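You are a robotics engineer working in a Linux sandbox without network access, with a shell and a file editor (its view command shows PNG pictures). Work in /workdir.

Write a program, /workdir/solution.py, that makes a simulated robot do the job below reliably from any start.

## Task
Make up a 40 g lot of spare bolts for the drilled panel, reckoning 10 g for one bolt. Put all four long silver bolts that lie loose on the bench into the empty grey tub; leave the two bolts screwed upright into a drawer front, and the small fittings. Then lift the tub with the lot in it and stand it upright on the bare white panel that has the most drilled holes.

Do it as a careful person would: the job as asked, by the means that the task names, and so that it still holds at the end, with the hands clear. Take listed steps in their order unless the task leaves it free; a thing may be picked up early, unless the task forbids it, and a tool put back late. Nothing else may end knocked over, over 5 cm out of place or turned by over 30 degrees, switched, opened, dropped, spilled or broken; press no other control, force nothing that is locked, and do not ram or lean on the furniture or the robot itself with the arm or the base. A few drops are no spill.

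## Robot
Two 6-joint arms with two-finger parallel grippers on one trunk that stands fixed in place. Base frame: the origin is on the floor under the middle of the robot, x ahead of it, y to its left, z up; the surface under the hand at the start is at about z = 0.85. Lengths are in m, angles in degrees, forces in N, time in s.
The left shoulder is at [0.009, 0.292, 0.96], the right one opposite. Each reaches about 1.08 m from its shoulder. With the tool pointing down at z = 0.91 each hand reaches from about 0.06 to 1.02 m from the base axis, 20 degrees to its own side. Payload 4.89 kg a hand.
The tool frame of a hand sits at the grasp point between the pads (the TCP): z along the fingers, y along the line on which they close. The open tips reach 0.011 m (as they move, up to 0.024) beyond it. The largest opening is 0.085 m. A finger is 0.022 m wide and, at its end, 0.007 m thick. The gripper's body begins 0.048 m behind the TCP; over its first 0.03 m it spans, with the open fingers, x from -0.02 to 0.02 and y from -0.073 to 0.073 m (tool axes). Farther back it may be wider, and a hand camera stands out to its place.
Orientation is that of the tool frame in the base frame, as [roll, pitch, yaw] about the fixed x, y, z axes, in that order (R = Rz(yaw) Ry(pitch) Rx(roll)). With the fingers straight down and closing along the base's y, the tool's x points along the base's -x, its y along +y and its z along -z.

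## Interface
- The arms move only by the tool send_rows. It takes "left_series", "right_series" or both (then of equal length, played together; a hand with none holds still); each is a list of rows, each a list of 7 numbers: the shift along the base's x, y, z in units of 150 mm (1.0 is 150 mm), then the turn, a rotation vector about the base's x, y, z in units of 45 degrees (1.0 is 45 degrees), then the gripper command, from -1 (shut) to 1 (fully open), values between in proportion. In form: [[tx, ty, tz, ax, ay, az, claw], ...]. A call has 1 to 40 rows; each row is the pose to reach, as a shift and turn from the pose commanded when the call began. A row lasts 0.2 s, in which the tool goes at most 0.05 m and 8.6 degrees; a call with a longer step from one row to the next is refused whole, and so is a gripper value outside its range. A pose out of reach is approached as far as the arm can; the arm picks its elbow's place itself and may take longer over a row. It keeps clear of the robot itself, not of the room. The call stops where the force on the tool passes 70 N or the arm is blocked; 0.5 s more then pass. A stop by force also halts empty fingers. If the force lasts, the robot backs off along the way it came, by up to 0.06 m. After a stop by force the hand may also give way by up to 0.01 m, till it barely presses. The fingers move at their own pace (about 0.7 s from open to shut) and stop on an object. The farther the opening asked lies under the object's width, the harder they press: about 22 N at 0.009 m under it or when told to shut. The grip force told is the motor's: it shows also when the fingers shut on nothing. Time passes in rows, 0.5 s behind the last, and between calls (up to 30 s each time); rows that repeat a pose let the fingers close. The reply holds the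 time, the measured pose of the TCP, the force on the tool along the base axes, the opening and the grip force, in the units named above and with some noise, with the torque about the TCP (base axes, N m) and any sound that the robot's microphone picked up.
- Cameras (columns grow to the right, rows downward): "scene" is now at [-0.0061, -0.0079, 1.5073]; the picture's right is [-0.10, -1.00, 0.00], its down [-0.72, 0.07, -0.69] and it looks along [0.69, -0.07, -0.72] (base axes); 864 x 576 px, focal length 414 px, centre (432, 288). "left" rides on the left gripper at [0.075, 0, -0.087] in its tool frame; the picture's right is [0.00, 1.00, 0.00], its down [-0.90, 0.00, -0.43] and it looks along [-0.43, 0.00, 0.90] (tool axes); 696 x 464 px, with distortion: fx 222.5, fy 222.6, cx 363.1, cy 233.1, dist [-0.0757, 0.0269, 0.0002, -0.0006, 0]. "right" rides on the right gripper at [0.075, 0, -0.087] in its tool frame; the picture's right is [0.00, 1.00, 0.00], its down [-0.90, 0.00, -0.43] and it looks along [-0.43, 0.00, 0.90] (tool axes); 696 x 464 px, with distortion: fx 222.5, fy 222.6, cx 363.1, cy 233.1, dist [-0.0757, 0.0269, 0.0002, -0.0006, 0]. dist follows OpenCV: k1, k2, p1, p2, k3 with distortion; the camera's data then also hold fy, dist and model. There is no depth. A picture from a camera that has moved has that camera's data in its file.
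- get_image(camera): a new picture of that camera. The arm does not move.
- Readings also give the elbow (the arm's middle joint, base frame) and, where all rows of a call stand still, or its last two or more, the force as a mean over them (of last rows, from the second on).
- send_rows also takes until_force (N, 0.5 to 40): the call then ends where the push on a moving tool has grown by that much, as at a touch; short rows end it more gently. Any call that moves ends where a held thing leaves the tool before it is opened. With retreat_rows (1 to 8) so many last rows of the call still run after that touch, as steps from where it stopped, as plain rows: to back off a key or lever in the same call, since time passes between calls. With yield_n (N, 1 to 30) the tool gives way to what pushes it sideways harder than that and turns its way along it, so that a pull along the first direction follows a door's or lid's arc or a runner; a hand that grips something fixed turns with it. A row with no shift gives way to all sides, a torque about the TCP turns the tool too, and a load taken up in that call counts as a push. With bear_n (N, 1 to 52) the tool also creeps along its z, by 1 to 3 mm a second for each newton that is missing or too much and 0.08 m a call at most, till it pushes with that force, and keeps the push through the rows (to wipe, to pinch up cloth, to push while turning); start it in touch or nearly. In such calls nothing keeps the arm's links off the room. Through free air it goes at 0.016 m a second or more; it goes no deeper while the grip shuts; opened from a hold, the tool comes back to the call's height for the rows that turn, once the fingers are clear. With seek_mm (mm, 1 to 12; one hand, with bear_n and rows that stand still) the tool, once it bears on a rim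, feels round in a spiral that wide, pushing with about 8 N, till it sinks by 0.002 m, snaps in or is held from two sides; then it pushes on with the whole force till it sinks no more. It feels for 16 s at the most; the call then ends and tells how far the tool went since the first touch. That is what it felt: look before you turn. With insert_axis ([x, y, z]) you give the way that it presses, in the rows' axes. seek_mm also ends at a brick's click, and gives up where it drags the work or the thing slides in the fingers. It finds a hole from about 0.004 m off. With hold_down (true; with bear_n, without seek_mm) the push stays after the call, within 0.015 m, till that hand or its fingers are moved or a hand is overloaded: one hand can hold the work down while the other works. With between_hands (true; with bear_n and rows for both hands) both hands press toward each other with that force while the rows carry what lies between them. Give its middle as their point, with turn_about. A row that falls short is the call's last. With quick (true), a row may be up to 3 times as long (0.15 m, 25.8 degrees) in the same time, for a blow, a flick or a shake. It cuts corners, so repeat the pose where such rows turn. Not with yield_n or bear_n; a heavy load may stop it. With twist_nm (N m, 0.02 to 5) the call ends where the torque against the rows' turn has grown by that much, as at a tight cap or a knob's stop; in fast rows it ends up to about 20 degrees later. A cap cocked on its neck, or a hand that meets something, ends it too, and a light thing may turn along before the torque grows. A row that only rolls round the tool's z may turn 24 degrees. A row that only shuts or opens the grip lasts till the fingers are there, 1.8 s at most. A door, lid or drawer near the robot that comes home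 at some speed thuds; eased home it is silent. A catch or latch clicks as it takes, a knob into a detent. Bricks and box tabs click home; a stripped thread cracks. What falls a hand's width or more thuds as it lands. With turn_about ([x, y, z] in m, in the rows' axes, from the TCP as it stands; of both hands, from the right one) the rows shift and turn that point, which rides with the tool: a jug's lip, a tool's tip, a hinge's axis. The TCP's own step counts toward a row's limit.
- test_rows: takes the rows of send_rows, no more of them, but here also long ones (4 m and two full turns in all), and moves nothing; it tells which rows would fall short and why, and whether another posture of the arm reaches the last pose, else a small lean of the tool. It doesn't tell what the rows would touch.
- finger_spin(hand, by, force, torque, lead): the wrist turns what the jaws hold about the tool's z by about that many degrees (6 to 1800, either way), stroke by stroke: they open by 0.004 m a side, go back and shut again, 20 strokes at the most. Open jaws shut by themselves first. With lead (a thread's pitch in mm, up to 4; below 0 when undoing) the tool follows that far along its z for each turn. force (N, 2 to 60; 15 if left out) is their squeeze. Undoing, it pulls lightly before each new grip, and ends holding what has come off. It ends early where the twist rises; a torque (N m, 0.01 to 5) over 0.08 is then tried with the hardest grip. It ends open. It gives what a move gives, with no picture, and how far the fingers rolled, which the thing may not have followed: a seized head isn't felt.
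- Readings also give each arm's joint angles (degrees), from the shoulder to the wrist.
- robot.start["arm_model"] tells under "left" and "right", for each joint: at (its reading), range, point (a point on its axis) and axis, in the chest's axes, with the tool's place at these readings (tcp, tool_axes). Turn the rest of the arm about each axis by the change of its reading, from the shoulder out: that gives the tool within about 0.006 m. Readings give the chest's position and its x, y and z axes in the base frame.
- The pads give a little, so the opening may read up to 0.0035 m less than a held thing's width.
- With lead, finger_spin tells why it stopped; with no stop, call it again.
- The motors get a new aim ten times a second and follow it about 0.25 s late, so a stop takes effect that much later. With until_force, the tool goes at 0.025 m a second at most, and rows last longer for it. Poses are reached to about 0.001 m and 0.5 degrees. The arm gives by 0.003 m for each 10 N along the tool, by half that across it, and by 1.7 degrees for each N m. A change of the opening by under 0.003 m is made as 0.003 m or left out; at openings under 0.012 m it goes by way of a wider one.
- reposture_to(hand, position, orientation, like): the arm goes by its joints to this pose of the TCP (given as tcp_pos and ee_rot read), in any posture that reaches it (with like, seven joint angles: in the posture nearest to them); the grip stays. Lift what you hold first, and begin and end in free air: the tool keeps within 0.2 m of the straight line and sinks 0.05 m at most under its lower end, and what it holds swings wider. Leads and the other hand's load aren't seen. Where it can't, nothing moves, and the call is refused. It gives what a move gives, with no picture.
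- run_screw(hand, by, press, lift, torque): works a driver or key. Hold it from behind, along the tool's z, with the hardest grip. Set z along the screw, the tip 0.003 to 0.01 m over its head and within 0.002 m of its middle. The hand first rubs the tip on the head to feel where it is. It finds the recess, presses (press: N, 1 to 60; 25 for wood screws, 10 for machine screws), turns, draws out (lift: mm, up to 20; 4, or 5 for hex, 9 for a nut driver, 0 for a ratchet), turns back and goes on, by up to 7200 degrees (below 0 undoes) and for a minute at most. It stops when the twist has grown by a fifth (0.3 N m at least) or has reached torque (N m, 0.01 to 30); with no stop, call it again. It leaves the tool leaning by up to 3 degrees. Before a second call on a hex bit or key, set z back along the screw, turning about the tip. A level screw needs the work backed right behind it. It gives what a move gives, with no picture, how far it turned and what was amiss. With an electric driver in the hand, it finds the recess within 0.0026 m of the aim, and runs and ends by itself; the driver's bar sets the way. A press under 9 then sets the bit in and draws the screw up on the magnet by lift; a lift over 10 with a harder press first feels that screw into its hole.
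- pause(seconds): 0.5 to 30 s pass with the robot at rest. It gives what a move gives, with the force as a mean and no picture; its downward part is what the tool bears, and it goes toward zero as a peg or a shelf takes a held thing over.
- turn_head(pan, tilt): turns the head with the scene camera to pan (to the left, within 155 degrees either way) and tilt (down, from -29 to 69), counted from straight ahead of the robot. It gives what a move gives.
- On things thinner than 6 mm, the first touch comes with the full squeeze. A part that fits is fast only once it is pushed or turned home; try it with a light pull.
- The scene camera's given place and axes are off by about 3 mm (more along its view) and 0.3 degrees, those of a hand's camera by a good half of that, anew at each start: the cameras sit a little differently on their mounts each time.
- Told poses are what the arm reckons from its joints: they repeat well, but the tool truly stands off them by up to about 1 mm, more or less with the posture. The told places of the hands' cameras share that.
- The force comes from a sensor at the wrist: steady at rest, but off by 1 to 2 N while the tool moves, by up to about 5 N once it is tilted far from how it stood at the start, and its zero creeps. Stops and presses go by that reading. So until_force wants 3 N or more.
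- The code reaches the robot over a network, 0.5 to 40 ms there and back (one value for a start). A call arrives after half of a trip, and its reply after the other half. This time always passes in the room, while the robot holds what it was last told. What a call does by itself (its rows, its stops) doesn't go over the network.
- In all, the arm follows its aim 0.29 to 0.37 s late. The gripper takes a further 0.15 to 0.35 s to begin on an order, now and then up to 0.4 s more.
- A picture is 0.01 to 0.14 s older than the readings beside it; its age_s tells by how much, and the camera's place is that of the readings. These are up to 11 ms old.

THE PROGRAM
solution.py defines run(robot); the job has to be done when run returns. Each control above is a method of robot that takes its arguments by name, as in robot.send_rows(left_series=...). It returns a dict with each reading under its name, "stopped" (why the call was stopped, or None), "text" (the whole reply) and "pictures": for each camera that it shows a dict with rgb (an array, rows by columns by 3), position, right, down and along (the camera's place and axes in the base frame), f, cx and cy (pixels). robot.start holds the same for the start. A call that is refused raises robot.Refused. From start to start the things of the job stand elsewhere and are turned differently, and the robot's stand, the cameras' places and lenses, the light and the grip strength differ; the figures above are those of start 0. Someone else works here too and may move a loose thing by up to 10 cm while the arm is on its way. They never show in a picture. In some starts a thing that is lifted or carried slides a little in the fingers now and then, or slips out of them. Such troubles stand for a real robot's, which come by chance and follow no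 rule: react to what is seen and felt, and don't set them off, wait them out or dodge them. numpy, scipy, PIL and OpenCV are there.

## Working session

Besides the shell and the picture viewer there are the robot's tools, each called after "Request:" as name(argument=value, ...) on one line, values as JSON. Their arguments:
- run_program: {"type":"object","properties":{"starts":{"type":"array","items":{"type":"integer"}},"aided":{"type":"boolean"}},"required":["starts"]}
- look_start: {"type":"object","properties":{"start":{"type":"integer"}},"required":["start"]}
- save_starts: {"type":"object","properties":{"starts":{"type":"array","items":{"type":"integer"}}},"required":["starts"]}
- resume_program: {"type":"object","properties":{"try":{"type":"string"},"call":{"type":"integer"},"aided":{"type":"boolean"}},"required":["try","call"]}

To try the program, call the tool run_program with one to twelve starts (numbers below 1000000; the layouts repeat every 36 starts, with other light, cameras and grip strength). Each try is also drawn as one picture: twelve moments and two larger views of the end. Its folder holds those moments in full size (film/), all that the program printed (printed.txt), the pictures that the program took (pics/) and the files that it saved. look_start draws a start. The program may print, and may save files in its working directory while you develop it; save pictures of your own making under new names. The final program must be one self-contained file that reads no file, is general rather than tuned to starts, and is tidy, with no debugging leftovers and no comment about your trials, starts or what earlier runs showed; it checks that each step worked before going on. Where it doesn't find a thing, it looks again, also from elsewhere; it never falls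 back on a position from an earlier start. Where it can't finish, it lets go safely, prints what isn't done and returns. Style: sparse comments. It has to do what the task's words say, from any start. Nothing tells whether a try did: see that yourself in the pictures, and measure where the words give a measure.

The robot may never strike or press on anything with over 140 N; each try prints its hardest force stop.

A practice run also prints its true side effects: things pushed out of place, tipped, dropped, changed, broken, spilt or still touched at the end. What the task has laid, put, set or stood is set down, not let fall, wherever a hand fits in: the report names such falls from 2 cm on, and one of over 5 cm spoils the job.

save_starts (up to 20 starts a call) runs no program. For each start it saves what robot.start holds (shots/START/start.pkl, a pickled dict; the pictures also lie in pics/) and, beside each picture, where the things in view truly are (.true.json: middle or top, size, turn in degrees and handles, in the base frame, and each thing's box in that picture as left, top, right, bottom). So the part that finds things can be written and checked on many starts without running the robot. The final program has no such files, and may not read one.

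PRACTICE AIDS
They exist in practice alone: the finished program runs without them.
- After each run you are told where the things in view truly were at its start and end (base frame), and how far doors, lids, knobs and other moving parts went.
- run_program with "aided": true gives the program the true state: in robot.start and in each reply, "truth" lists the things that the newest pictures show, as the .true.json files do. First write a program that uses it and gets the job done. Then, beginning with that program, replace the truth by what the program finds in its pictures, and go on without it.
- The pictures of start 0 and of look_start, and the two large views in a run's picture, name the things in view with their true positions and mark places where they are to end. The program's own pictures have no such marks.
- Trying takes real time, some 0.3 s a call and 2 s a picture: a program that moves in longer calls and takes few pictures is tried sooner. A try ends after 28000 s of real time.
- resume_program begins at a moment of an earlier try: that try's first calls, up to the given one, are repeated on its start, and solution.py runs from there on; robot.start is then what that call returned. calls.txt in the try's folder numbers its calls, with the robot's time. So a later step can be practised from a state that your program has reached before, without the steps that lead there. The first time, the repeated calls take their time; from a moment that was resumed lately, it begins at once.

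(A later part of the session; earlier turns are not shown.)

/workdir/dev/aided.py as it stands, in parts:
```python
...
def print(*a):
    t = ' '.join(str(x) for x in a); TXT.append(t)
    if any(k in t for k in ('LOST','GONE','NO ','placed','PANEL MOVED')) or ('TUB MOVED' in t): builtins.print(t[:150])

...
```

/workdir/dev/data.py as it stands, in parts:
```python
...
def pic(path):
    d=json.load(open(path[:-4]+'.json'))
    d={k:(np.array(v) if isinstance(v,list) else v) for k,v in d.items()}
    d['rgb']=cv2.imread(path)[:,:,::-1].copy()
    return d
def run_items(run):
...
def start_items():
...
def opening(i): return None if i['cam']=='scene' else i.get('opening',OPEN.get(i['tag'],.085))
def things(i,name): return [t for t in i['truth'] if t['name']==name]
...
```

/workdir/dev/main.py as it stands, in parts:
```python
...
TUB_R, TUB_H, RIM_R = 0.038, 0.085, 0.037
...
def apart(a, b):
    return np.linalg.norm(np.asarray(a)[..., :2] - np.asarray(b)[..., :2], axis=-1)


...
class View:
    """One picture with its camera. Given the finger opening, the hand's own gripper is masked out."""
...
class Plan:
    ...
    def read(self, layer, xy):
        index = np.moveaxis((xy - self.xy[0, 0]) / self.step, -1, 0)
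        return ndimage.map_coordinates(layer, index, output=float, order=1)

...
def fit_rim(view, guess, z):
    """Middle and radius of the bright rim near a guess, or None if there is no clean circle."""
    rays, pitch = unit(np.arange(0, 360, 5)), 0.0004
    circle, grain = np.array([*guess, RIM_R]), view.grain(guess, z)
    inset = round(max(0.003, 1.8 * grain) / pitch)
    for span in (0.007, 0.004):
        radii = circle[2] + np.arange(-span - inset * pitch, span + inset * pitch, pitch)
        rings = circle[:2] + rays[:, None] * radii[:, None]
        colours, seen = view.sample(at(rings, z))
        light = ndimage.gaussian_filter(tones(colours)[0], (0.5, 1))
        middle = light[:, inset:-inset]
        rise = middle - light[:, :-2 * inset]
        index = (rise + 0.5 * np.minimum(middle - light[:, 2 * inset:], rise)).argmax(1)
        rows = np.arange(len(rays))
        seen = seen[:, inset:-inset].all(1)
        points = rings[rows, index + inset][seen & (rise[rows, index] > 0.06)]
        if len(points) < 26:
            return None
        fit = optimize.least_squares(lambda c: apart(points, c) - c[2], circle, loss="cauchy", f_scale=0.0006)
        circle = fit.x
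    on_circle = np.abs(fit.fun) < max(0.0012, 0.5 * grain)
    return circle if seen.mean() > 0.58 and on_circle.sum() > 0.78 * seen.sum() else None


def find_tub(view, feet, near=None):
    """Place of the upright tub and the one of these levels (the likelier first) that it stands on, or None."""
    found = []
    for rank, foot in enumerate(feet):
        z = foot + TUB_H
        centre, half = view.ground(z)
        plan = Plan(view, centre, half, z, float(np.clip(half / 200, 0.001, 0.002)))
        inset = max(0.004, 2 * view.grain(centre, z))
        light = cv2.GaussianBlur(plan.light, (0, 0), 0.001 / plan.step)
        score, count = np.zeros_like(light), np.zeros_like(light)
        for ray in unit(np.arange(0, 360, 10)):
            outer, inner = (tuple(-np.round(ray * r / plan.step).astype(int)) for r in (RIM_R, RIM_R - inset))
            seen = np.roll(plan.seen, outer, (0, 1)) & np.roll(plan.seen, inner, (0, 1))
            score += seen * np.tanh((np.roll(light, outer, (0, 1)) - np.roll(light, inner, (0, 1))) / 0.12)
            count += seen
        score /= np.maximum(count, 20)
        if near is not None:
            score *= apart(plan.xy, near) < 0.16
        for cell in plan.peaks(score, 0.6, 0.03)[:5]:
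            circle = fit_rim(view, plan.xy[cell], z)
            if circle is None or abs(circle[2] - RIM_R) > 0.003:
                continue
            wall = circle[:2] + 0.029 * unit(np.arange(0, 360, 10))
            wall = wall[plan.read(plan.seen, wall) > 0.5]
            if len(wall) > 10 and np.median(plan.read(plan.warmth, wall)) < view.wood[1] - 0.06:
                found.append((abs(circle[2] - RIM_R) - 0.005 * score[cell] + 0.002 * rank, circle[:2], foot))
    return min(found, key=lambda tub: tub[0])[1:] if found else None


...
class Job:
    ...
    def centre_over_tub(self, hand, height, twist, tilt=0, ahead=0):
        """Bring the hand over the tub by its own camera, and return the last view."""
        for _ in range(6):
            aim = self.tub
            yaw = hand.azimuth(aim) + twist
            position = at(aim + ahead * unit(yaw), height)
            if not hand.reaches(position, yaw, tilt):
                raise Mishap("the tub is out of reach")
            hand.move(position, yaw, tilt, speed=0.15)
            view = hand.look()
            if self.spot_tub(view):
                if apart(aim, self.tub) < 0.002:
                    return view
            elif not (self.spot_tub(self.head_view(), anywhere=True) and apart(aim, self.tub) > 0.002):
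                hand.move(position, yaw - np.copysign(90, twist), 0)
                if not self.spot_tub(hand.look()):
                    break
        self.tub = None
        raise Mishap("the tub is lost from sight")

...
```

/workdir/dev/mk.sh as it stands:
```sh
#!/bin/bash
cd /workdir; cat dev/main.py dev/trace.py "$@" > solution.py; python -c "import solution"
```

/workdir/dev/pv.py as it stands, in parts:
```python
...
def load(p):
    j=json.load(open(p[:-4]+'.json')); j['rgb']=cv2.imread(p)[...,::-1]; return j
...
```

```bash
cd /workdir && cat > dev/an_tub2.py <<'EOF'
import pickle, numpy as np
R=pickle.load(open('dev/tub2.pkl','rb'))
C=[dict(c,path=r['path'],tag=r['tag']) for r in R for c in r['c'] if c['wall'] and abs(c['r']-0.037)<0.003 and c['seen']>0.58]
for k,t in enumerate((1.2,1.6,2.0)):
  for share in (0.78,0.7,0.6):
    A=[c for c in C if c['on'][k]>share]
    e=np.array([c['err'] for c in A])
    print(t,share,len(A),'good',(e<0.004).sum(),'4-10',((e>=0.004)&(e<0.01)).sum(),'wrong',((e>=0.01)&(e<9)).sum(),'notruth',(e==9).sum())
print('centre_over_tub views',sum(r['tag']=='centre_over_tub' for r in R))
for c in C:
    if c['err']>0.01 and c['on'][2]>0.6: print(c['path'],c['tag'],'err %.3f score %.2f r %.4f seen %.2f'%(c['err'],c['score'],c['r'],c['seen']),np.round(c['on'],2))
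print()
for c in C:
    if c['err']<0.01 and c['on'][0]<=0.78: print(c['path'],c['tag'],'err %.4f score %.2f r %.4f seen %.2f'%(c['err'],c['score'],c['r'],c['seen']),np.round(c['on'],2))
EOF
python dev/an_tub2.py
```

```text
1.2 0.78 1282 good 1185 4-10 89 wrong 8 notruth 0
1.2 0.7 1305 good 1197 4-10 89 wrong 19 notruth 0
1.2 0.6 1356 good 1200 4-10 90 wrong 66 notruth 0
1.6 0.78 1300 good 1194 4-10 89 wrong 17 notruth 0
1.6 0.7 1345 good 1200 4-10 90 wrong 55 notruth 0
1.6 0.6 1455 good 1200 4-10 90 wrong 165 notruth 0
2.0 0.78 1318 good 1199 4-10 89 wrong 30 notruth 0
2.0 0.7 1393 good 1200 4-10 90 wrong 103 notruth 0
2.0 0.6 1639 good 1200 4-10 92 wrong 347 notruth 0
centre_over_tub views 928
runs/010_start11/pics/063_left.png inspect err 0.246 score 0.63 r 0.0349 seen 1.00 [0.56 0.61 0.64]
runs/010_start11/pics/082_left.png centre_over_tub err 0.227 score 0.66 r 0.0356 seen 0.72 [0.42 0.6  0.62]
runs/010_start12/pics/067_left.png inspect err 0.233 score 0.63 r 0.0364 seen 1.00 [0.58 0.69 0.71]
runs/010_start12/pics/107_right.png centre_over_tub err 0.230 score 0.63 r 0.0347 seen 0.58 [0.62 0.67 0.69]
runs/010_start12/pics/135_right.png place_tub err 0.024 score 0.69 r 0.0379 seen 0.75 [0.54 0.57 0.63]
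runs/010_start14/pics/007_left.png centre_over_tub err 0.233 score 0.67 r 0.0396 seen 0.65 [0.55 0.62 0.68]
runs/010_start14/pics/012_left.png inspect err 0.191 score 0.70 r 0.0367 seen 0.79 [0.44 0.61 0.63]
runs/010_start14/pics/060_left.png centre_over_tub err 0.232 score 0.61 r 0.0396 seen 0.62 [0.6  0.62 0.71]
runs/010_start14/pics/091_left.png centre_over_tub err 0.231 score 0.61 r 0.0389 seen 0.62 [0.56 0.62 0.62]
runs/010_start14/pics/106_left.png centre_over_tub err 0.034 score 0.63 r 0.0351 seen 0.88 [0.62 0.67 0.75]
runs/010_start14/pics/108_left.png release_in_tub err 0.024 score 0.76 r 0.0378 seen 0.61 [0.55 0.57 0.64]
runs/010_start14/pics/137_left.png place_tub err 0.031 score 0.77 r 0.0348 seen 1.00 [0.51 0.65 0.75]
runs/010_start14/pics/137_left.png place_tub err 0.134 score 0.64 r 0.0359 seen 1.00 [0.42 0.51 0.62]
runs/010_start15/pics/055_left.png centre_over_tub err 0.073 score 0.62 r 0.0375 seen 0.69 [0.48 0.6  0.62]
runs/010_start15/pics/085_left.png centre_over_tub err 0.075 score 0.61 r 0.0383 seen 0.68 [0.45 0.51 0.61]
runs/010_start15/pics/116_left.png centre_over_tub err 0.074 score 0.63 r 0.0377 seen 0.68 [0.51 0.55 0.63]
runs/010_start15/pics/137_left.png centre_over_tub err 0.072 score 0.68 r 0.0366 seen 0.69 [0.5  0.6  0.64]
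runs/010_start15/pics/170_right.png look_over err 0.526 score 0.61 r 0.0377 seen 1.00 [0.46 0.57 0.72]
runs/011_start1/pics/025_left.png centre_over_tub err 0.018 score 0.70 r 0.0376 seen 0.83 [0.53 0.58 0.62]
runs/011_start1/pics/027_left.png centre_over_tub err 0.018 score 0.69 r 0.0380 seen 0.82 [0.46 0.54 0.61]
runs/011_start1/pics/065_left.png release_in_tub err 0.029 score 0.60 r 0.0349 seen 0.62 [0.53 0.6  0.67]
runs/011_start1/pics/127_left.png take_bolt err 0.434 score 0.74 r 0.0349 seen 0.58 [0.52 0.62 0.76]
runs/011_start1/pics/256_left.png place_tub err 0.032 score 0.75 r 0.0348 seen 1.00 [0.5  0.57 0.64]
runs/011_start2/pics/007_left.png centre_over_tub err 0.097 score 0.71 r 0.0377 seen 0.62 [0.49 0.69 0.71]
runs/011_start2/pics/009_left.png centre_over_tub err 0.259 score 0.66 r 0.0386 seen 0.61 [0.5  0.55 0.64]
runs/011_start2/pics/032_left.png centre_over_tub err 0.093 score 0.76 r 0.0381 seen 0.60 [0.49 0.65 0.65]
runs/011_start2/pics/035_left.png centre_over_tub err 0.094 score 0.75 r 0.0379 seen 0.58 [0.64 0.76 0.81]
runs/011_start2/pics/063_left.png centre_over_tub err 0.098 score 0.71 r 0.0380 seen 0.62 [0.6  0.71 0.78]
runs/011_start2/pics/065_left.png centre_over_tub err 0.093 score 0.73 r 0.0376 seen 0.61 [0.52 0.61 0.66]
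runs/011_start2/pics/091_left.png centre_over_tub err 0.095 score 0.73 r 0.0392 seen 0.60 [0.56 0.65 0.74]
runs/011_start2/pics/094_left.png inspect err 0.355 score 0.64 r 0.0356 seen 1.00 [0.57 0.64 0.72]
runs/011_start2/pics/113_left.png centre_over_tub err 0.091 score 0.75 r 0.0365 seen 0.61 [0.5  0.59 0.75]
runs/011_start2/pics/113_left.png centre_over_tub err 0.256 score 0.70 r 0.0352 seen 0.65 [0.55 0.64 0.66]
runs/011_start2/pics/141_left.png centre_over_tub err 0.094 score 0.76 r 0.0369 seen 0.60 [0.49 0.56 0.65]
runs/011_start2/pics/143_left.png centre_over_tub err 0.093 score 0.74 r 0.0382 seen 0.60 [0.67 0.72 0.74]
runs/011_start2/pics/143_left.png centre_over_tub err 0.258 score 0.63 r 0.0362 seen 0.64 [0.48 0.54 0.61]
runs/011_start2/pics/151_right.png look_over err 0.853 score 0.65 r 0.0364 seen 0.75 [0.46 0.57 0.65]
runs/011_start3/pics/054_left.png centre_over_tub err 0.227 score 0.61 r 0.0358 seen 0.61 [0.55 0.61 0.64]
runs/011_start3/pics/056_left.png centre_over_tub err 0.227 score 0.69 r 0.0366 seen 0.58 [0.57 0.6  0.64]
runs/011_start3/pics/081_left.png release_in_tub err 0.028 score 0.66 r 0.0351 seen 0.61 [0.5  0.55 0.66]
runs/011_start3/pics/158_right.png look_over err 0.632 score 0.69 r 0.0348 seen 0.78 [0.43 0.54 0.66]
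runs/011_start3/pics/286_right.png look_over err 0.099 score 0.76 r 0.0374 seen 0.78 [0.57 0.61 0.61]
runs/012_start16/pics/055_left.png release_in_tub err 0.027 score 0.61 r 0.0357 seen 0.58 [0.55 0.6  0.64]
runs/012_start16/pics/128_right.png look_over err 0.596 score 0.65 r 0.0379 seen 0.67 [0.42 0.54 0.67]
runs/012_start17/pics/042_left.png take_bolt err 0.326 score 0.65 r 0.0355 seen 0.65 [0.47 0.53 0.62]
runs/012_start17/pics/081_right.png release_in_tub err 0.029 score 0.63 r 0.0342 seen 0.60 [0.51 0.58 0.63]
runs/012_start18/pics/007_right.png centre_over_tub err 0.096 score 0.69 r 0.0384 seen 0.62 [0.62 0.78 0.82]
runs/012_start18/pics/010_right.png centre_over_tub err 0.096 score 0.69 r 0.0383 seen 0.62 [0.64 0.8  0.89]
runs/012_start18/pics/038_right.png centre_over_tub err 0.096 score 0.68 r 0.0382 seen 0.60 [0.67 0.81 0.81]
runs/012_start18/pics/041_right.png centre_over_tub err 0.095 score 0.66 r 0.0386 seen 0.62 [0.76 0.87 0.89]
runs/012_start18/pics/065_right.png centre_over_tub err 0.095 score 0.66 r 0.0386 seen 0.62 [0.71 0.78 0.84]
runs/012_start18/pics/094_right.png centre_over_tub err 0.094 score 0.68 r 0.0385 seen 0.62 [0.71 0.78 0.82]
runs/012_start18/pics/096_right.png centre_over_tub err 0.095 score 0.71 r 0.0383 seen 0.60 [0.67 0.79 0.91]
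runs/012_start18/pics/110_right.png centre_over_tub err 0.039 score 0.63 r 0.0370 seen 0.97 [0.56 0.59 0.63]
runs/012_start18/pics/112_right.png release_in_tub err 0.031 score 0.67 r 0.0367 seen 0.64 [0.35 0.52 0.63]
runs/012_start18/pics/117_right.png centre_over_tub err 0.095 score 0.70 r 0.0382 seen 0.61 [0.8  0.86 0.89]
runs/012_start18/pics/128_right.png centre_over_tub err 0.113 score 0.64 r 0.0369 seen 0.67 [0.5  0.62 0.65]
runs/012_start18/pics/135_right.png place_tub err 0.022 score 0.63 r 0.0389 seen 0.75 [0.52 0.63 0.67]
runs/012_start19/pics/015_left.png inspect err 0.043 score 0.61 r 0.0357 seen 1.00 [0.46 0.6  0.69]
runs/012_start19/pics/087_left.png centre_over_tub err 0.019 score 0.67 r 0.0376 seen 0.83 [0.42 0.58 0.63]
runs/012_start19/pics/087_left.png centre_over_tub err 0.039 score 0.61 r 0.0369 seen 0.92 [0.39 0.5  0.61]
runs/012_start19/pics/089_left.png release_in_tub err 0.030 score 0.64 r 0.0363 seen 0.62 [0.53 0.62 0.71]
runs/012_start19/pics/112_right.png centre_over_tub err 0.142 score 0.68 r 0.0381 seen 0.65 [0.47 0.55 0.66]
runs/012_start19/pics/114_right.png release_in_tub err 0.024 score 0.68 r 0.0383 seen 0.58 [0.48 0.62 0.62]
runs/012_start36/pics/039_right.png inspect err 0.026 score 0.75 r 0.0363 seen 0.64 [0.48 0.57 0.63]
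runs/012_start36/pics/126_right.png look_over err 0.597 score 0.78 r 0.0387 seen 0.62 [0.56 0.62 0.69]
runs/012_start37/pics/040_left.png inspect err 0.210 score 0.61 r 0.0342 seen 1.00 [0.49 0.58 0.65]
runs/012_start37/pics/071_left.png take_bolt err 0.410 score 0.61 r 0.0380 seen 0.85 [0.54 0.61 0.62]
runs/012_start37/pics/090_left.png inspect err 0.427 score 0.67 r 0.0369 seen 0.65 [0.49 0.57 0.62]
runs/012_start37/pics/102_left.png centre_over_tub err 0.074 score 0.63 r 0.0378 seen 1.00 [0.49 0.57 0.65]
runs/012_start37/pics/104_left.png release_in_tub err 0.028 score 0.80 r 0.0341 seen 0.62 [0.51 0.56 0.62]
runs/012_start37/pics/120_left.png centre_over_tub err 0.022 score 0.65 r 0.0382 seen 1.00 [0.49 0.57 0.62]
runs/012_start37/pics/132_left.png place_tub err 0.134 score 0.65 r 0.0377 seen 0.82 [0.49 0.58 0.63]
runs/012_start38/pics/007_left.png centre_over_tub err 0.098 score 0.72 r 0.0365 seen 0.60 [0.56 0.63 0.7 ]
runs/012_start38/pics/009_left.png centre_over_tub err 0.098 score 0.70 r 0.0372 seen 0.61 [0.52 0.57 0.7 ]
runs/012_start38/pics/032_left.png centre_over_tub err 0.097 score 0.72 r 0.0378 seen 0.61 [0.57 0.7  0.73]
runs/012_start38/pics/055_left.png centre_over_tub err 0.096 score 0.74 r 0.0372 seen 0.60 [0.56 0.67 0.79]
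runs/012_start38/pics/058_left.png inspect err 0.362 score 0.63 r 0.0357 seen 1.00 [0.5  0.53 0.65]
runs/012_start38/pics/078_left.png centre_over_tub err 0.096 score 0.75 r 0.0365 seen 0.61 [0.48 0.59 0.7 ]
runs/012_start38/pics/087_right.png take_bolt err 0.398 score 0.68 r 0.0350 seen 0.61 [0.5  0.59 0.61]
runs/012_start38/pics/095_right.png centre_over_tub err 0.074 score 0.69 r 0.0364 seen 1.00 [0.53 0.57 0.67]
runs/012_start38/pics/098_right.png centre_over_tub err 0.075 score 0.69 r 0.0368 seen 1.00 [0.51 0.6  0.71]
runs/012_start38/pics/108_left.png centre_over_tub err 0.099 score 0.75 r 0.0386 seen 0.60 [0.49 0.65 0.67]
runs/012_start38/pics/110_left.png centre_over_tub err 0.097 score 0.73 r 0.0378 seen 0.60 [0.63 0.7  0.72]
runs/012_start38/pics/117_right.png look_over err 0.672 score 0.61 r 0.0368 seen 0.60 [0.42 0.51 0.63]
runs/012_start39/pics/036_right.png inspect err 0.204 score 0.60 r 0.0357 seen 0.67 [0.46 0.6  0.65]
runs/012_start39/pics/058_right.png inspect err 0.143 score 0.66 r 0.0356 seen 1.00 [0.51 0.6  0.64]
runs/012_start39/pics/130_left.png release_in_tub err 0.028 score 0.63 r 0.0344 seen 0.60 [0.51 0.6  0.7 ]
runs/012_start39/pics/136_left.png inspect err 0.251 score 0.75 r 0.0350 seen 1.00 [0.56 0.65 0.71]
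runs/012_start39/pics/150_left.png release_in_tub err 0.028 score 0.67 r 0.0345 seen 0.62 [0.38 0.53 0.62]
runs/012_start40/pics/007_left.png centre_over_tub err 0.097 score 0.72 r 0.0364 seen 0.69 [0.42 0.5  0.64]
runs/012_start40/pics/009_left.png centre_over_tub err 0.101 score 0.69 r 0.0392 seen 0.67 [0.6  0.71 0.75]
runs/012_start40/pics/016_left.png take_bolt err 0.189 score 0.63 r 0.0360 seen 0.82 [0.59 0.63 0.64]
runs/012_start40/pics/034_left.png centre_over_tub err 0.100 score 0.70 r 0.0380 seen 0.68 [0.49 0.71 0.76]
runs/012_start40/pics/079_left.png centre_over_tub err 0.022 score 0.62 r 0.0380 seen 0.79 [0.51 0.58 0.61]
runs/012_start40/pics/119_left.png centre_over_tub err 0.120 score 0.64 r 0.0351 seen 0.64 [0.52 0.57 0.65]
runs/012_start40/pics/132_left.png place_tub err 0.032 score 0.79 r 0.0350 seen 1.00 [0.47 0.51 0.64]
runs/012_start40/pics/132_left.png place_tub err 0.146 score 0.64 r 0.0392 seen 0.61 [0.52 0.59 0.61]
runs/012_start41/pics/081_right.png centre_over_tub err 0.042 score 0.62 r 0.0392 seen 0.78 [0.55 0.62 0.73]
runs/012_start41/pics/088_right.png centre_over_tub err 0.199 score 0.60 r 0.0366 seen 0.58 [0.5  0.57 0.62]
runs/012_start42/pics/077_left.png centre_over_tub err 0.087 score 0.63 r 0.0381 seen 0.64 [0.7  0.74 0.76]
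runs/012_start42/pics/083_left.png take_bolt err 0.393 score 0.65 r 0.0359 seen 0.64 [0.52 0.57 0.63]
runs/012_start42/pics/118_right.png centre_over_tub err 0.035 score 0.66 r 0.0347 seen 1.00 [0.46 0.56 0.68]
runs/012_start42/pics/118_right.png centre_over_tub err 0.137 score 0.60 r 0.0370 seen 1.00 [0.53 0.58 0.61]
runs/012_start43/pics/084_left.png centre_over_tub err 0.248 score 0.71 r 0.0384 seen 0.58 [0.4  0.55 0.64]
runs/013_start39/pics/068_left.png inspect err 0.249 score 0.73 r 0.0353 seen 1.00 [0.64 0.65 0.69]
runs/013_start39/pics/134_right.png place_tub err 0.027 score 0.64 r 0.0371 seen 0.75 [0.52 0.61 0.69]
runs/013_start44/pics/012_left.png inspect err 0.029 score 0.75 r 0.0359 seen 0.58 [0.62 0.67 0.69]
runs/013_start44/pics/050_left.png centre_over_tub err 0.038 score 0.70 r 0.0351 seen 0.78 [0.48 0.59 0.62]
runs/013_start44/pics/052_left.png centre_over_tub err 0.036 score 0.70 r 0.0352 seen 0.78 [0.38 0.5  0.62]
runs/013_start44/pics/055_left.png release_in_tub err 0.026 score 0.73 r 0.0357 seen 0.61 [0.5  0.64 0.66]
runs/013_start44/pics/090_left.png take_bolt err 0.336 score 0.63 r 0.0360 seen 0.61 [0.52 0.66 0.68]
runs/013_start44/pics/101_left.png release_in_tub err 0.028 score 0.67 r 0.0396 seen 0.61 [0.5  0.59 0.61]
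runs/013_start45/pics/052_left.png release_in_tub err 0.025 score 0.61 r 0.0359 seen 0.60 [0.53 0.6  0.63]
runs/013_start45/pics/078_right.png release_in_tub err 0.080 score 0.68 r 0.0358 seen 0.68 [0.47 0.59 0.63]
runs/013_start45/pics/087_left.png centre_over_tub err 0.251 score 0.61 r 0.0349 seen 0.75 [0.41 0.5  0.61]
runs/013_start45/pics/126_right.png look_over err 0.746 score 0.64 r 0.0376 seen 0.68 [0.47 0.55 0.61]
runs/013_start46/pics/079_right.png centre_over_tub err 0.034 score 0.61 r 0.0357 seen 0.85 [0.57 0.64 0.66]
runs/013_start46/pics/107_left.png centre_over_tub err 0.042 score 0.64 r 0.0369 seen 0.96 [0.57 0.62 0.64]
runs/013_start46/pics/109_left.png release_in_tub err 0.029 score 0.64 r 0.0355 seen 0.62 [0.58 0.6  0.64]
runs/013_start47/pics/037_left.png inspect err 0.025 score 0.72 r 0.0376 seen 0.60 [0.63 0.7  0.72]
runs/013_start47/pics/037_left.png inspect err 0.190 score 0.65 r 0.0369 seen 0.75 [0.46 0.56 0.65]
runs/013_start47/pics/078_left.png centre_over_tub err 0.016 score 0.64 r 0.0376 seen 0.82 [0.42 0.54 0.61]
runs/013_start48/pics/108_left.png inspect err 0.072 score 0.63 r 0.0346 seen 0.67 [0.5  0.54 0.6 ]
runs/013_start49/pics/074_left.png release_in_tub err 0.027 score 0.64 r 0.0362 seen 0.61 [0.59 0.59 0.61]
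runs/013_start49/pics/133_left.png centre_over_tub err 0.020 score 0.66 r 0.0372 seen 1.00 [0.43 0.54 0.64]
runs/013_start50/pics/007_left.png centre_over_tub err 0.226 score 0.81 r 0.0382 seen 0.68 [0.65 0.76 0.76]
runs/013_start50/pics/012_left.png inspect err 0.155 score 0.61 r 0.0344 seen 1.00 [0.54 0.65 0.74]
runs/013_start50/pics/028_left.png release_in_tub err 0.026 score 0.61 r 0.0346 seen 0.61 [0.5  0.57 0.66]
runs/013_start50/pics/040_left.png take_bolt err 0.259 score 0.63 r 0.0376 seen 0.79 [0.49 0.56 0.68]
runs/013_start50/pics/059_left.png centre_over_tub err 0.227 score 0.79 r 0.0396 seen 0.67 [0.56 0.65 0.73]
runs/013_start50/pics/066_left.png take_bolt err 0.106 score 0.61 r 0.0340 seen 0.79 [0.56 0.61 0.68]
runs/013_start50/pics/087_left.png centre_over_tub err 0.227 score 0.84 r 0.0391 seen 0.65 [0.57 0.62 0.62]
runs/013_start50/pics/093_left.png take_bolt err 0.332 score 0.67 r 0.0393 seen 0.60 [0.6  0.74 0.77]
runs/013_start50/pics/104_left.png release_in_tub err 0.027 score 0.66 r 0.0356 seen 0.65 [0.47 0.66 0.77]
runs/013_start50/pics/109_left.png centre_over_tub err 0.227 score 0.87 r 0.0395 seen 0.68 [0.65 0.65 0.67]
runs/013_start51/pics/009_left.png centre_over_tub err 0.076 score 0.61 r 0.0375 seen 0.69 [0.42 0.52 0.62]
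runs/013_start51/pics/097_right.png inspect err 0.435 score 0.70 r 0.0370 seen 0.86 [0.44 0.56 0.61]
< truncated lines 149-237 >
....0398 seen 0.72 [0.54 0.63 0.69]
runs/021_start72/pics/246_right.png centre_over_tub err 0.160 score 0.81 r 0.0351 seen 0.72 [0.56 0.67 0.73]
runs/021_start72/pics/252_right.png place_tub err 0.020 score 0.64 r 0.0388 seen 0.71 [0.59 0.65 0.69]
runs/021_start72/pics/254_right.png place_tub err 0.020 score 0.63 r 0.0391 seen 0.72 [0.54 0.62 0.62]
runs/021_start72/pics/256_right.png place_tub err 0.021 score 0.61 r 0.0387 seen 0.74 [0.43 0.6  0.68]
runs/021_start72/pics/268_right.png look_over err 0.347 score 0.67 r 0.0382 seen 0.60 [0.6  0.63 0.63]
runs/021_start72/pics/270_right.png centre_over_tub err 0.163 score 0.79 r 0.0358 seen 0.72 [0.54 0.63 0.65]
runs/021_start72/pics/275_right.png place_tub err 0.019 score 0.67 r 0.0397 seen 0.71 [0.49 0.51 0.63]
runs/021_start72/pics/278_right.png place_tub err 0.021 score 0.66 r 0.0394 seen 0.72 [0.46 0.58 0.65]
runs/021_start73/pics/053_left.png release_in_tub err 0.025 score 0.73 r 0.0362 seen 0.61 [0.48 0.59 0.61]
runs/021_start73/pics/066_left.png take_bolt err 0.382 score 0.62 r 0.0357 seen 1.00 [0.35 0.53 0.61]
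runs/021_start73/pics/109_left.png centre_over_tub err 0.025 score 0.77 r 0.0361 seen 0.86 [0.52 0.55 0.63]
runs/021_start73/pics/109_left.png centre_over_tub err 0.072 score 0.66 r 0.0371 seen 1.00 [0.51 0.58 0.67]
runs/021_start73/pics/111_left.png release_in_tub err 0.023 score 0.78 r 0.0362 seen 0.61 [0.48 0.59 0.66]
runs/021_start98/pics/074_left.png centre_over_tub err 0.042 score 0.75 r 0.0357 seen 0.86 [0.68 0.74 0.74]
runs/021_start98/pics/098_left.png centre_over_tub err 0.060 score 0.61 r 0.0355 seen 1.00 [0.65 0.68 0.69]
runs/021_start98/pics/125_left.png centre_over_tub err 0.043 score 0.72 r 0.0372 seen 0.90 [0.43 0.54 0.63]
runs/021_start98/pics/127_left.png release_in_tub err 0.028 score 0.79 r 0.0354 seen 0.65 [0.51 0.62 0.7 ]
runs/021_start98/pics/149_left.png place_tub err 0.118 score 0.70 r 0.0395 seen 0.60 [0.58 0.58 0.63]
runs/021_start98/pics/154_left.png place_tub err 0.029 score 0.75 r 0.0352 seen 1.00 [0.5  0.64 0.67]
runs/022_start72/pics/007_right.png look_over err 0.604 score 0.64 r 0.0381 seen 0.64 [0.48 0.52 0.61]
runs/022_start76/pics/010_left.png centre_over_tub err 0.011 score 1.00 r 0.0369 seen 0.78 [1. 1. 1.]
runs/022_start78/pics/010_right.png centre_over_tub err 0.017 score 0.99 r 0.0363 seen 1.00 [1. 1. 1.]
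runs/022_start78/pics/014_right.png centre_over_tub err 0.019 score 0.70 r 0.0364 seen 1.00 [0.44 0.56 0.68]
runs/022_start80/pics/019_left.png held err 0.102 score 0.76 r 0.0358 seen 0.71 [0.43 0.55 0.61]
runs/022_start80/pics/034_left.png held err 0.094 score 0.64 r 0.0381 seen 0.67 [0.38 0.52 0.6 ]
runs/022_start82/pics/033_right.png held err 0.100 score 0.75 r 0.0351 seen 0.60 [0.47 0.53 0.6 ]
runs/023_start72/pics/108_right.png look_over err 0.052 score 0.70 r 0.0383 seen 0.62 [0.67 0.73 0.76]
runs/023_start72/pics/115_right.png look_over err 0.042 score 0.76 r 0.0341 seen 1.00 [0.58 0.64 0.67]
runs/023_start72/pics/121_left.png look_over err 0.013 score 0.75 r 0.0382 seen 1.00 [1. 1. 1.]
runs/023_start72/pics/197_right.png look_over err 0.053 score 0.67 r 0.0365 seen 0.64 [0.57 0.67 0.7 ]
runs/023_start72/pics/205_right.png look_over err 0.032 score 0.71 r 0.0343 seen 1.00 [0.4  0.6  0.62]
runs/023_start72/pics/217_right.png look_over err 0.043 score 0.82 r 0.0342 seen 1.00 [0.58 0.65 0.69]
runs/023_start72/pics/221_left.png look_over err 0.012 score 0.65 r 0.0381 seen 1.00 [1. 1. 1.]
runs/023_start79/pics/098_left.png release_in_tub err 0.024 score 0.68 r 0.0358 seen 0.60 [0.56 0.63 0.63]
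runs/023_start79/pics/122_right.png release_in_tub err 0.029 score 0.61 r 0.0352 seen 0.62 [0.51 0.58 0.64]
runs/023_start83/pics/038_left.png inspect err 0.027 score 0.72 r 0.0352 seen 0.58 [0.55 0.64 0.74]
runs/023_start83/pics/083_left.png centre_over_tub err 0.229 score 0.74 r 0.0371 seen 0.67 [0.44 0.54 0.65]
runs/023_start83/pics/111_left.png centre_over_tub err 0.230 score 0.73 r 0.0374 seen 0.67 [0.48 0.56 0.62]
runs/024_start72/pics/107_right.png look_over err 0.053 score 0.66 r 0.0367 seen 0.61 [0.73 0.75 0.75]
runs/024_start72/pics/109_right.png look_over err 0.034 score 0.67 r 0.0344 seen 1.00 [0.51 0.58 0.69]
runs/024_start72/pics/114_right.png look_over err 0.043 score 0.77 r 0.0341 seen 1.00 [0.58 0.64 0.68]
runs/024_start72/pics/121_left.png look_over err 0.013 score 0.78 r 0.0382 seen 1.00 [1. 1. 1.]
runs/024_start72/pics/148_left.png centre_over_tub err 0.022 score 0.80 r 0.0369 seen 0.88 [0.44 0.52 0.6 ]
runs/024_start72/pics/179_right.png place_tub err 0.021 score 0.69 r 0.0394 seen 0.71 [0.55 0.59 0.69]
runs/024_start79/pics/247_left.png release_in_tub err 0.025 score 0.68 r 0.0354 seen 0.60 [0.53 0.56 0.6 ]
runs/024_start79/pics/267_right.png centre_over_tub err 0.024 score 0.64 r 0.0379 seen 0.86 [0.52 0.56 0.61]
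runs/024_start79/pics/269_right.png release_in_tub err 0.031 score 0.61 r 0.0344 seen 0.62 [0.51 0.58 0.67]
runs/024_start85/pics/147_left.png place_tub err 0.033 score 0.78 r 0.0348 seen 1.00 [0.5  0.6  0.75]
runs/024_start86/pics/007_left.png centre_over_tub err 0.231 score 0.62 r 0.0394 seen 0.64 [0.54 0.57 0.63]
runs/024_start86/pics/044_left.png take_bolt err 0.262 score 0.62 r 0.0373 seen 0.76 [0.67 0.69 0.69]
runs/024_start86/pics/083_left.png centre_over_tub err 0.153 score 0.74 r 0.0379 seen 0.58 [0.6  0.67 0.76]
runs/024_start86/pics/086_left.png release_in_tub err 0.091 score 0.65 r 0.0349 seen 0.62 [0.51 0.58 0.62]
runs/024_start86/pics/108_left.png look_over err 0.027 score 0.69 r 0.0343 seen 1.00 [0.42 0.5  0.61]
runs/024_start86/pics/112_left.png look_over err 0.151 score 0.62 r 0.0400 seen 1.00 [0.65 0.71 0.75]
runs/024_start86/pics/117_left.png look_over err 0.230 score 0.63 r 0.0387 seen 1.00 [0.5  0.57 0.65]
runs/024_start86/pics/124_left.png look_over err 0.337 score 0.66 r 0.0393 seen 1.00 [0.49 0.61 0.64]
runs/024_start86/pics/138_left.png look_over err 0.496 score 0.64 r 0.0361 seen 1.00 [0.44 0.53 0.62]
runs/024_start86/pics/158_left.png look_over err 0.151 score 0.62 r 0.0396 seen 1.00 [0.65 0.71 0.74]
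runs/024_start86/pics/164_left.png look_over err 0.047 score 0.75 r 0.0343 seen 1.00 [0.51 0.58 0.62]
runs/024_start86/pics/164_left.png look_over err 0.259 score 0.74 r 0.0398 seen 1.00 [0.57 0.68 0.71]
runs/024_start86/pics/209_left.png look_over err 0.230 score 0.65 r 0.0391 seen 1.00 [0.56 0.57 0.64]
runs/024_start87/pics/035_right.png centre_over_tub err 0.097 score 0.70 r 0.0385 seen 0.61 [0.7  0.8  0.82]
runs/024_start87/pics/038_right.png centre_over_tub err 0.097 score 0.69 r 0.0383 seen 0.60 [0.65 0.77 0.86]
runs/024_start87/pics/038_right.png centre_over_tub err 0.153 score 0.63 r 0.0392 seen 0.62 [0.51 0.62 0.67]
runs/024_start87/pics/040_right.png inspect err 0.077 score 0.67 r 0.0345 seen 0.75 [0.37 0.57 0.65]
runs/024_start87/pics/054_right.png centre_over_tub err 0.035 score 0.65 r 0.0375 seen 0.93 [0.45 0.57 0.72]
runs/024_start87/pics/056_right.png centre_over_tub err 0.034 score 0.69 r 0.0368 seen 1.00 [0.51 0.57 0.68]
runs/024_start87/pics/064_right.png centre_over_tub err 0.096 score 0.68 r 0.0386 seen 0.61 [0.7  0.77 0.82]
runs/024_start87/pics/080_right.png centre_over_tub err 0.152 score 0.73 r 0.0344 seen 0.60 [0.49 0.53 0.6 ]
runs/024_start87/pics/080_right.png centre_over_tub err 0.134 score 0.72 r 0.0373 seen 1.00 [0.46 0.53 0.64]
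runs/024_start87/pics/080_right.png centre_over_tub err 0.142 score 0.63 r 0.0387 seen 0.62 [0.73 0.76 0.78]
runs/024_start87/pics/087_right.png centre_over_tub err 0.152 score 0.68 r 0.0376 seen 0.62 [0.53 0.62 0.69]
runs/024_start87/pics/087_right.png centre_over_tub err 0.097 score 0.67 r 0.0383 seen 0.61 [0.66 0.75 0.77]
runs/024_start87/pics/127_right.png centre_over_tub err 0.096 score 0.70 r 0.0385 seen 0.61 [0.75 0.77 0.8 ]
runs/024_start87/pics/127_right.png centre_over_tub err 0.151 score 0.63 r 0.0366 seen 0.62 [0.49 0.56 0.67]
runs/024_start87/pics/129_right.png centre_over_tub err 0.098 score 0.70 r 0.0384 seen 0.61 [0.66 0.75 0.8 ]
runs/024_start87/pics/129_right.png centre_over_tub err 0.151 score 0.69 r 0.0382 seen 0.62 [0.58 0.69 0.73]
runs/024_start87/pics/150_right.png place_tub err 0.184 score 0.65 r 0.0355 seen 0.68 [0.41 0.59 0.67]
runs/024_start88/pics/018_left.png take_bolt err 0.010 score 0.96 r 0.0392 seen 0.60 [1. 1. 1.]
runs/024_start88/pics/059_left.png release_in_tub err 0.029 score 0.64 r 0.0356 seen 0.60 [0.49 0.56 0.63]
runs/024_start88/pics/064_left.png centre_over_tub err 0.246 score 0.62 r 0.0351 seen 0.67 [0.52 0.54 0.67]
runs/024_start88/pics/088_right.png release_in_tub err 0.026 score 0.65 r 0.0358 seen 0.60 [0.49 0.56 0.6 ]
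runs/024_start88/pics/139_right.png look_over err 0.597 score 0.63 r 0.0388 seen 0.61 [0.52 0.66 0.73]
runs/024_start89/pics/052_right.png release_in_tub err 0.027 score 0.73 r 0.0343 seen 0.62 [0.6  0.69 0.78]
runs/024_start89/pics/120_left.png centre_over_tub err 0.018 score 0.64 r 0.0385 seen 0.83 [0.57 0.63 0.65]
runs/024_start89/pics/123_left.png release_in_tub err 0.029 score 0.70 r 0.0354 seen 0.60 [0.53 0.63 0.72]
runs/024_start89/pics/127_left.png centre_over_tub err 0.099 score 0.68 r 0.0350 seen 0.62 [0.56 0.67 0.69]
runs/024_start89/pics/135_right.png look_over err 0.625 score 0.61 r 0.0375 seen 1.00 [0.49 0.57 0.64]
runs/024_start90/pics/007_right.png centre_over_tub err 0.098 score 0.68 r 0.0380 seen 0.62 [0.64 0.8  0.84]
runs/024_start90/pics/009_right.png centre_over_tub err 0.095 score 0.69 r 0.0380 seen 0.62 [0.6  0.84 0.89]
runs/024_start90/pics/015_left.png inspect err 0.152 score 0.68 r 0.0383 seen 1.00 [0.4  0.49 0.61]
runs/024_start90/pics/038_right.png centre_over_tub err 0.095 score 0.64 r 0.0383 seen 0.62 [0.64 0.71 0.78]
runs/024_start90/pics/041_right.png inspect err 0.137 score 0.66 r 0.0370 seen 0.78 [0.54 0.62 0.66]
runs/024_start90/pics/062_right.png centre_over_tub err 0.092 score 0.67 r 0.0364 seen 0.65 [0.6  0.64 0.66]
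runs/024_start90/pics/091_right.png centre_over_tub err 0.093 score 0.65 r 0.0373 seen 0.62 [0.6  0.73 0.78]
runs/024_start90/pics/093_right.png centre_over_tub err 0.094 score 0.67 r 0.0384 seen 0.62 [0.6  0.69 0.76]
runs/024_start90/pics/099_right.png take_bolt err 0.216 score 0.70 r 0.0342 seen 0.61 [0.45 0.57 0.61]
runs/024_start90/pics/108_right.png centre_over_tub err 0.146 score 0.64 r 0.0347 seen 0.61 [0.43 0.57 0.61]
runs/024_start90/pics/110_right.png release_in_tub err 0.062 score 0.61 r 0.0358 seen 0.58 [0.5  0.57 0.67]
runs/024_start90/pics/115_right.png centre_over_tub err 0.095 score 0.68 r 0.0385 seen 0.61 [0.68 0.77 0.84]
runs/024_start90/pics/125_right.png centre_over_tub err 0.112 score 0.61 r 0.0362 seen 0.68 [0.43 0.55 0.65]
runs/024_start90/pics/132_right.png place_tub err 0.026 score 0.71 r 0.0373 seen 0.75 [0.5  0.59 0.67]
runs/024_start90/pics/137_right.png place_tub err 0.190 score 0.63 r 0.0373 seen 0.58 [0.48 0.52 0.62]
runs/024_start91/pics/011_right.png inspect err 0.147 score 0.65 r 0.0368 seen 0.78 [0.52 0.54 0.61]
runs/024_start91/pics/025_right.png centre_over_tub err 0.050 score 0.66 r 0.0360 seen 1.00 [0.6  0.64 0.71]
runs/024_start91/pics/032_right.png centre_over_tub err 0.071 score 0.75 r 0.0360 seen 1.00 [0.54 0.6  0.65]
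runs/024_start91/pics/050_left.png centre_over_tub err 0.034 score 0.68 r 0.0357 seen 0.94 [0.46 0.57 0.66]
runs/024_start91/pics/061_right.png centre_over_tub err 0.072 score 0.74 r 0.0363 seen 1.00 [0.54 0.57 0.64]
runs/024_start91/pics/063_right.png centre_over_tub err 0.260 score 0.63 r 0.0358 seen 0.88 [0.49 0.56 0.65]
runs/024_start91/pics/079_right.png centre_over_tub err 0.036 score 0.82 r 0.0363 seen 0.85 [0.67 0.72 0.77]
runs/024_start91/pics/079_right.png centre_over_tub err 0.146 score 0.74 r 0.0384 seen 0.60 [0.58 0.67 0.72]
runs/024_start91/pics/081_right.png release_in_tub err 0.028 score 0.82 r 0.0349 seen 0.64 [0.43 0.54 0.7 ]
runs/024_start91/pics/117_left.png look_over err 0.060 score 0.63 r 0.0352 seen 0.68 [0.59 0.67 0.67]
runs/024_start91/pics/133_left.png centre_over_tub err 0.037 score 0.75 r 0.0356 seen 0.93 [0.66 0.72 0.76]
runs/024_start91/pics/159_right.png place_tub err 0.021 score 0.68 r 0.0379 seen 0.71 [0.53 0.61 0.67]
runs/024_start92/pics/087_left.png release_in_tub err 0.026 score 0.72 r 0.0373 seen 0.61 [0.48 0.55 0.61]
runs/024_start93/pics/012_right.png inspect err 0.029 score 0.74 r 0.0385 seen 0.60 [0.63 0.67 0.77]
runs/024_start93/pics/028_right.png centre_over_tub err 0.018 score 0.61 r 0.0391 seen 0.82 [0.49 0.51 0.61]
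runs/024_start93/pics/031_right.png release_in_tub err 0.034 score 0.68 r 0.0362 seen 0.62 [0.4  0.51 0.62]
runs/024_start93/pics/136_right.png place_tub err 0.030 score 0.62 r 0.0354 seen 1.00 [0.53 0.6  0.61]

runs/012_start18/pics/135_right.png place_tub err 0.0092 score 0.67 r 0.0357 seen 0.60 [0.37 0.42 0.47]
runs/012_start43/pics/131_right.png place_tub err 0.0062 score 0.93 r 0.0356 seen 0.61 [0.68 0.7  0.73]
runs/021_start61/pics/135_right.png place_tub err 0.0078 score 0.73 r 0.0358 seen 0.60 [0.53 0.58 0.6 ]
runs/023_start83/pics/158_right.png place_tub err 0.0074 score 0.67 r 0.0353 seen 0.61 [0.34 0.39 0.45]
runs/024_start79/pics/029_left.png centre_over_tub err 0.0016 score 0.90 r 0.0381 seen 0.74 [0.75 0.77 0.87]
runs/024_start79/pics/035_left.png centre_over_tub err 0.0015 score 0.90 r 0.0382 seen 0.72 [0.71 0.87 0.9 ]
runs/024_start79/pics/038_left.png centre_over_tub err 0.0014 score 0.97 r 0.0385 seen 0.74 [0.72 0.81 0.85]
runs/024_start79/pics/074_left.png centre_over_tub err 0.0017 score 0.87 r 0.0383 seen 0.72 [0.69 0.81 0.87]
runs/024_start79/pics/074_left.png centre_over_tub err 0.0094 score 0.61 r 0.0368 seen 0.62 [0.36 0.42 0.47]
runs/024_start79/pics/077_left.png centre_over_tub err 0.0008 score 0.89 r 0.0380 seen 0.75 [0.76 0.8  0.83]
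runs/024_start79/pics/080_left.png centre_over_tub err 0.0017 score 0.80 r 0.0381 seen 0.72 [0.75 0.85 0.88]
runs/024_start79/pics/083_left.png centre_over_tub err 0.0011 score 0.96 r 0.0379 seen 0.69 [0.7  0.76 0.76]
runs/024_start79/pics/116_left.png centre_over_tub err 0.0020 score 0.82 r 0.0382 seen 0.69 [0.74 0.84 0.9 ]
runs/024_start79/pics/119_left.png centre_over_tub err 0.0021 score 0.80 r 0.0381 seen 0.71 [0.73 0.76 0.8 ]
runs/024_start79/pics/124_left.png centre_over_tub err 0.0015 score 0.91 r 0.0380 seen 0.74 [0.75 0.83 0.89]
runs/024_start79/pics/126_left.png centre_over_tub err 0.0019 score 0.77 r 0.0382 seen 0.69 [0.66 0.78 0.82]
runs/024_start79/pics/162_left.png centre_over_tub err 0.0018 score 0.90 r 0.0383 seen 0.74 [0.74 0.91 0.94]
runs/024_start79/pics/165_left.png centre_over_tub err 0.0009 score 0.98 r 0.0382 seen 0.72 [0.73 0.77 0.79]
runs/024_start79/pics/195_left.png centre_over_tub err 0.0016 score 0.89 r 0.0381 seen 0.72 [0.73 0.92 0.98]
runs/024_start86/pics/115_left.png look_over err 0.0024 score 0.94 r 0.0374 seen 0.92 [0.77 0.77 0.82]
runs/024_start92/pics/137_right.png place_tub err 0.0086 score 0.68 r 0.0348 seen 0.61 [0.48 0.57 0.64]
```

```bash
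cd /workdir && cat > dev/an_tub2.py <<'EOF'
import pickle, numpy as np
R=pickle.load(open('dev/tub2.pkl','rb'))
C=[dict(c,path=r['path'],tag=r['tag']) for r in R for c in r['c'] if c['wall'] and abs(c['r']-0.037)<0.003 and c['seen']>0.58]
good=lambda c: c['err']<0.01 and c['on'][2]>0.7 or c['err']<0.02 and c['on'][0]>0.95
print('old',sum(good(c) for c in C if c['on'][0]>0.78),sum(not good(c) for c in C if c['on'][0]>0.78))
for k in range(3):
  for w in (1,0.7,0.5):
    v=np.array([c['on'][k]+w*c['score'] for c in C]); g=np.array([good(c) for c in C])
    bad=np.sort(v[~g])[::-1][:6]; print(k,w,'bad top',bad.round(2),'good low',np.sort(v[g])[:22].round(2))
EOF
python dev/an_tub2.py
```

```text
old 1281 1
0 1 bad top [1.52 1.5  1.49 1.47 1.45 1.43] good low [1.43 1.53 1.55 1.56 1.57 1.57 1.59 1.6  1.61 1.61 1.61 1.62 1.62 1.62
 1.62 1.63 1.64 1.64 1.65 1.65 1.65 1.65]
0 0.7 bad top [1.28 1.26 1.25 1.24 1.23 1.22] good low [1.2  1.29 1.3  1.31 1.32 1.33 1.34 1.34 1.35 1.37 1.37 1.37 1.37 1.37
 1.38 1.39 1.39 1.39 1.39 1.4  1.4  1.41]
0 0.5 bad top [1.15 1.1  1.09 1.09 1.08 1.08] good low [1.04 1.13 1.13 1.15 1.15 1.15 1.16 1.17 1.18 1.18 1.19 1.2  1.2  1.2
 1.2  1.21 1.21 1.22 1.22 1.23 1.23 1.24]
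1 1 bad top [1.57 1.56 1.56 1.54 1.53 1.52] good low [1.55 1.57 1.58 1.59 1.6  1.61 1.61 1.63 1.64 1.64 1.65 1.65 1.65 1.65
 1.65 1.66 1.67 1.67 1.68 1.68 1.68 1.68]
1 0.7 bad top [1.36 1.35 1.33 1.33 1.32 1.3 ] good low [1.32 1.33 1.35 1.36 1.37 1.39 1.4  1.41 1.41 1.41 1.41 1.41 1.42 1.42
 1.42 1.42 1.42 1.42 1.42 1.43 1.43 1.44]
1 0.5 bad top [1.22 1.21 1.2  1.19 1.16 1.16] good low [1.16 1.17 1.17 1.19 1.2  1.22 1.24 1.24 1.24 1.24 1.24 1.25 1.25 1.25
 1.25 1.25 1.26 1.26 1.26 1.26 1.27 1.27]
2 1 bad top [1.62 1.59 1.59 1.58 1.58 1.57] good low [1.59 1.59 1.6  1.61 1.61 1.61 1.63 1.63 1.64 1.65 1.65 1.65 1.66 1.67
 1.67 1.68 1.68 1.68 1.68 1.69 1.69 1.69]
2 0.7 bad top [1.41 1.38 1.37 1.37 1.36 1.35] good low [1.36 1.37 1.37 1.38 1.38 1.41 1.41 1.41 1.41 1.41 1.42 1.42 1.43 1.43
 1.44 1.44 1.44 1.44 1.45 1.45 1.46 1.46]
2 0.5 bad top [1.26 1.24 1.23 1.23 1.22 1.22] good low [1.19 1.2  1.2  1.2  1.22 1.24 1.24 1.25 1.26 1.26 1.26 1.26 1.27 1.27
 1.28 1.28 1.28 1.29 1.29 1.29 1.29 1.3 ]
```

```bash
cd /workdir && cp dev/main.py dev/v3.py && python - <<'EOF'
s=open('dev/main.py').read()
s=s.replace('''    """Middle and radius of the bright rim near a guess, or None if there is no clean circle."""''','''    """Middle and radius of the bright rim near a guess, and the share of the rim in view that keeps to it."""''')
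s=s.replace('''        if len(points) < 26:
            return None
''','''        if len(points) < 26:
            return circle, 0
''')
s=s.replace('''    return circle if seen.mean() > 0.58 and on_circle.sum() > 0.78 * seen.sum() else None
''','''    return circle, on_circle.sum() / seen.sum() * (seen.mean() > 0.58)
''')
s=s.replace('''            circle = fit_rim(view, plan.xy[cell], z)
            if circle is None or abs(circle[2] - RIM_R) > 0.003:
''','''            circle, roundness = fit_rim(view, plan.xy[cell], z)
            if score[cell] + roundness < 1.54 or abs(circle[2] - RIM_R) > 0.003:
''')
s=s.replace('''        for _ in range(6):
            aim = self.tub
''','''        for tolerance in np.linspace(0.002, 0.004, 6):
            aim = self.tub
''')
s=s.replace('''                if apart(aim, self.tub) < 0.002:
                    return view''','''                if apart(aim, self.tub) < tolerance:
                    return view''')
open('dev/main.py','w').write(s)
EOF
cat > dev/ev_tub3.py <<'EOF'
import sys; sys.path.insert(0,'dev')
from data import *
from multiprocessing import Pool
import main as M, v3
def items():
    out=[i for i in start_items() if i['cam']=='scene']
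    for r in sorted(glob.glob('runs/0[12][0-9]_start*')):
        if not os.path.exists(r+'/log.pkl'): continue
        try: its=run_items(r)
        except AssertionError: continue
        out+=[i for i in its if i['cam']=='scene'][:14]
    return out
def one(i):
    t=things(i,'glue tub'); foot=t[0]['foot_top_z'][0] if t else M.BENCH
    if foot>0.87: return None
    v=M.View(pic(i['path']),opening(i)); r=[]
    for m in (v3,M):
        f=m.find_tub(v,(M.BENCH if foot<0.858 else M.PANEL_TOP,))
        r.append('none' if f is None else 'ok' if t and M.apart(f[0],np.array(t[0]['centre']))<0.02 else 'WRONG')
    return i['path'],i['tag'],bool(t),*r
if __name__=='__main__':
    with Pool(2) as p: res=[r for r in p.map(one,items(),10) if r]
    import collections
    print(collections.Counter(r[3:] for r in res))
    for r in res:
        if r[3]!=r[4] or 'WRONG' in r: print(r)
EOF
OMP_NUM_THREADS=1 timeout 570 python dev/ev_tub3.py
```

```text
Counter({('ok', 'ok'): 401, ('none', 'none'): 33, ('none', 'ok'): 2})
('runs/024_start86/pics/098_scene.png', 'search', True, 'none', 'ok')
('runs/024_start86/pics/144_scene.png', 'search', True, 'none', 'ok')
```

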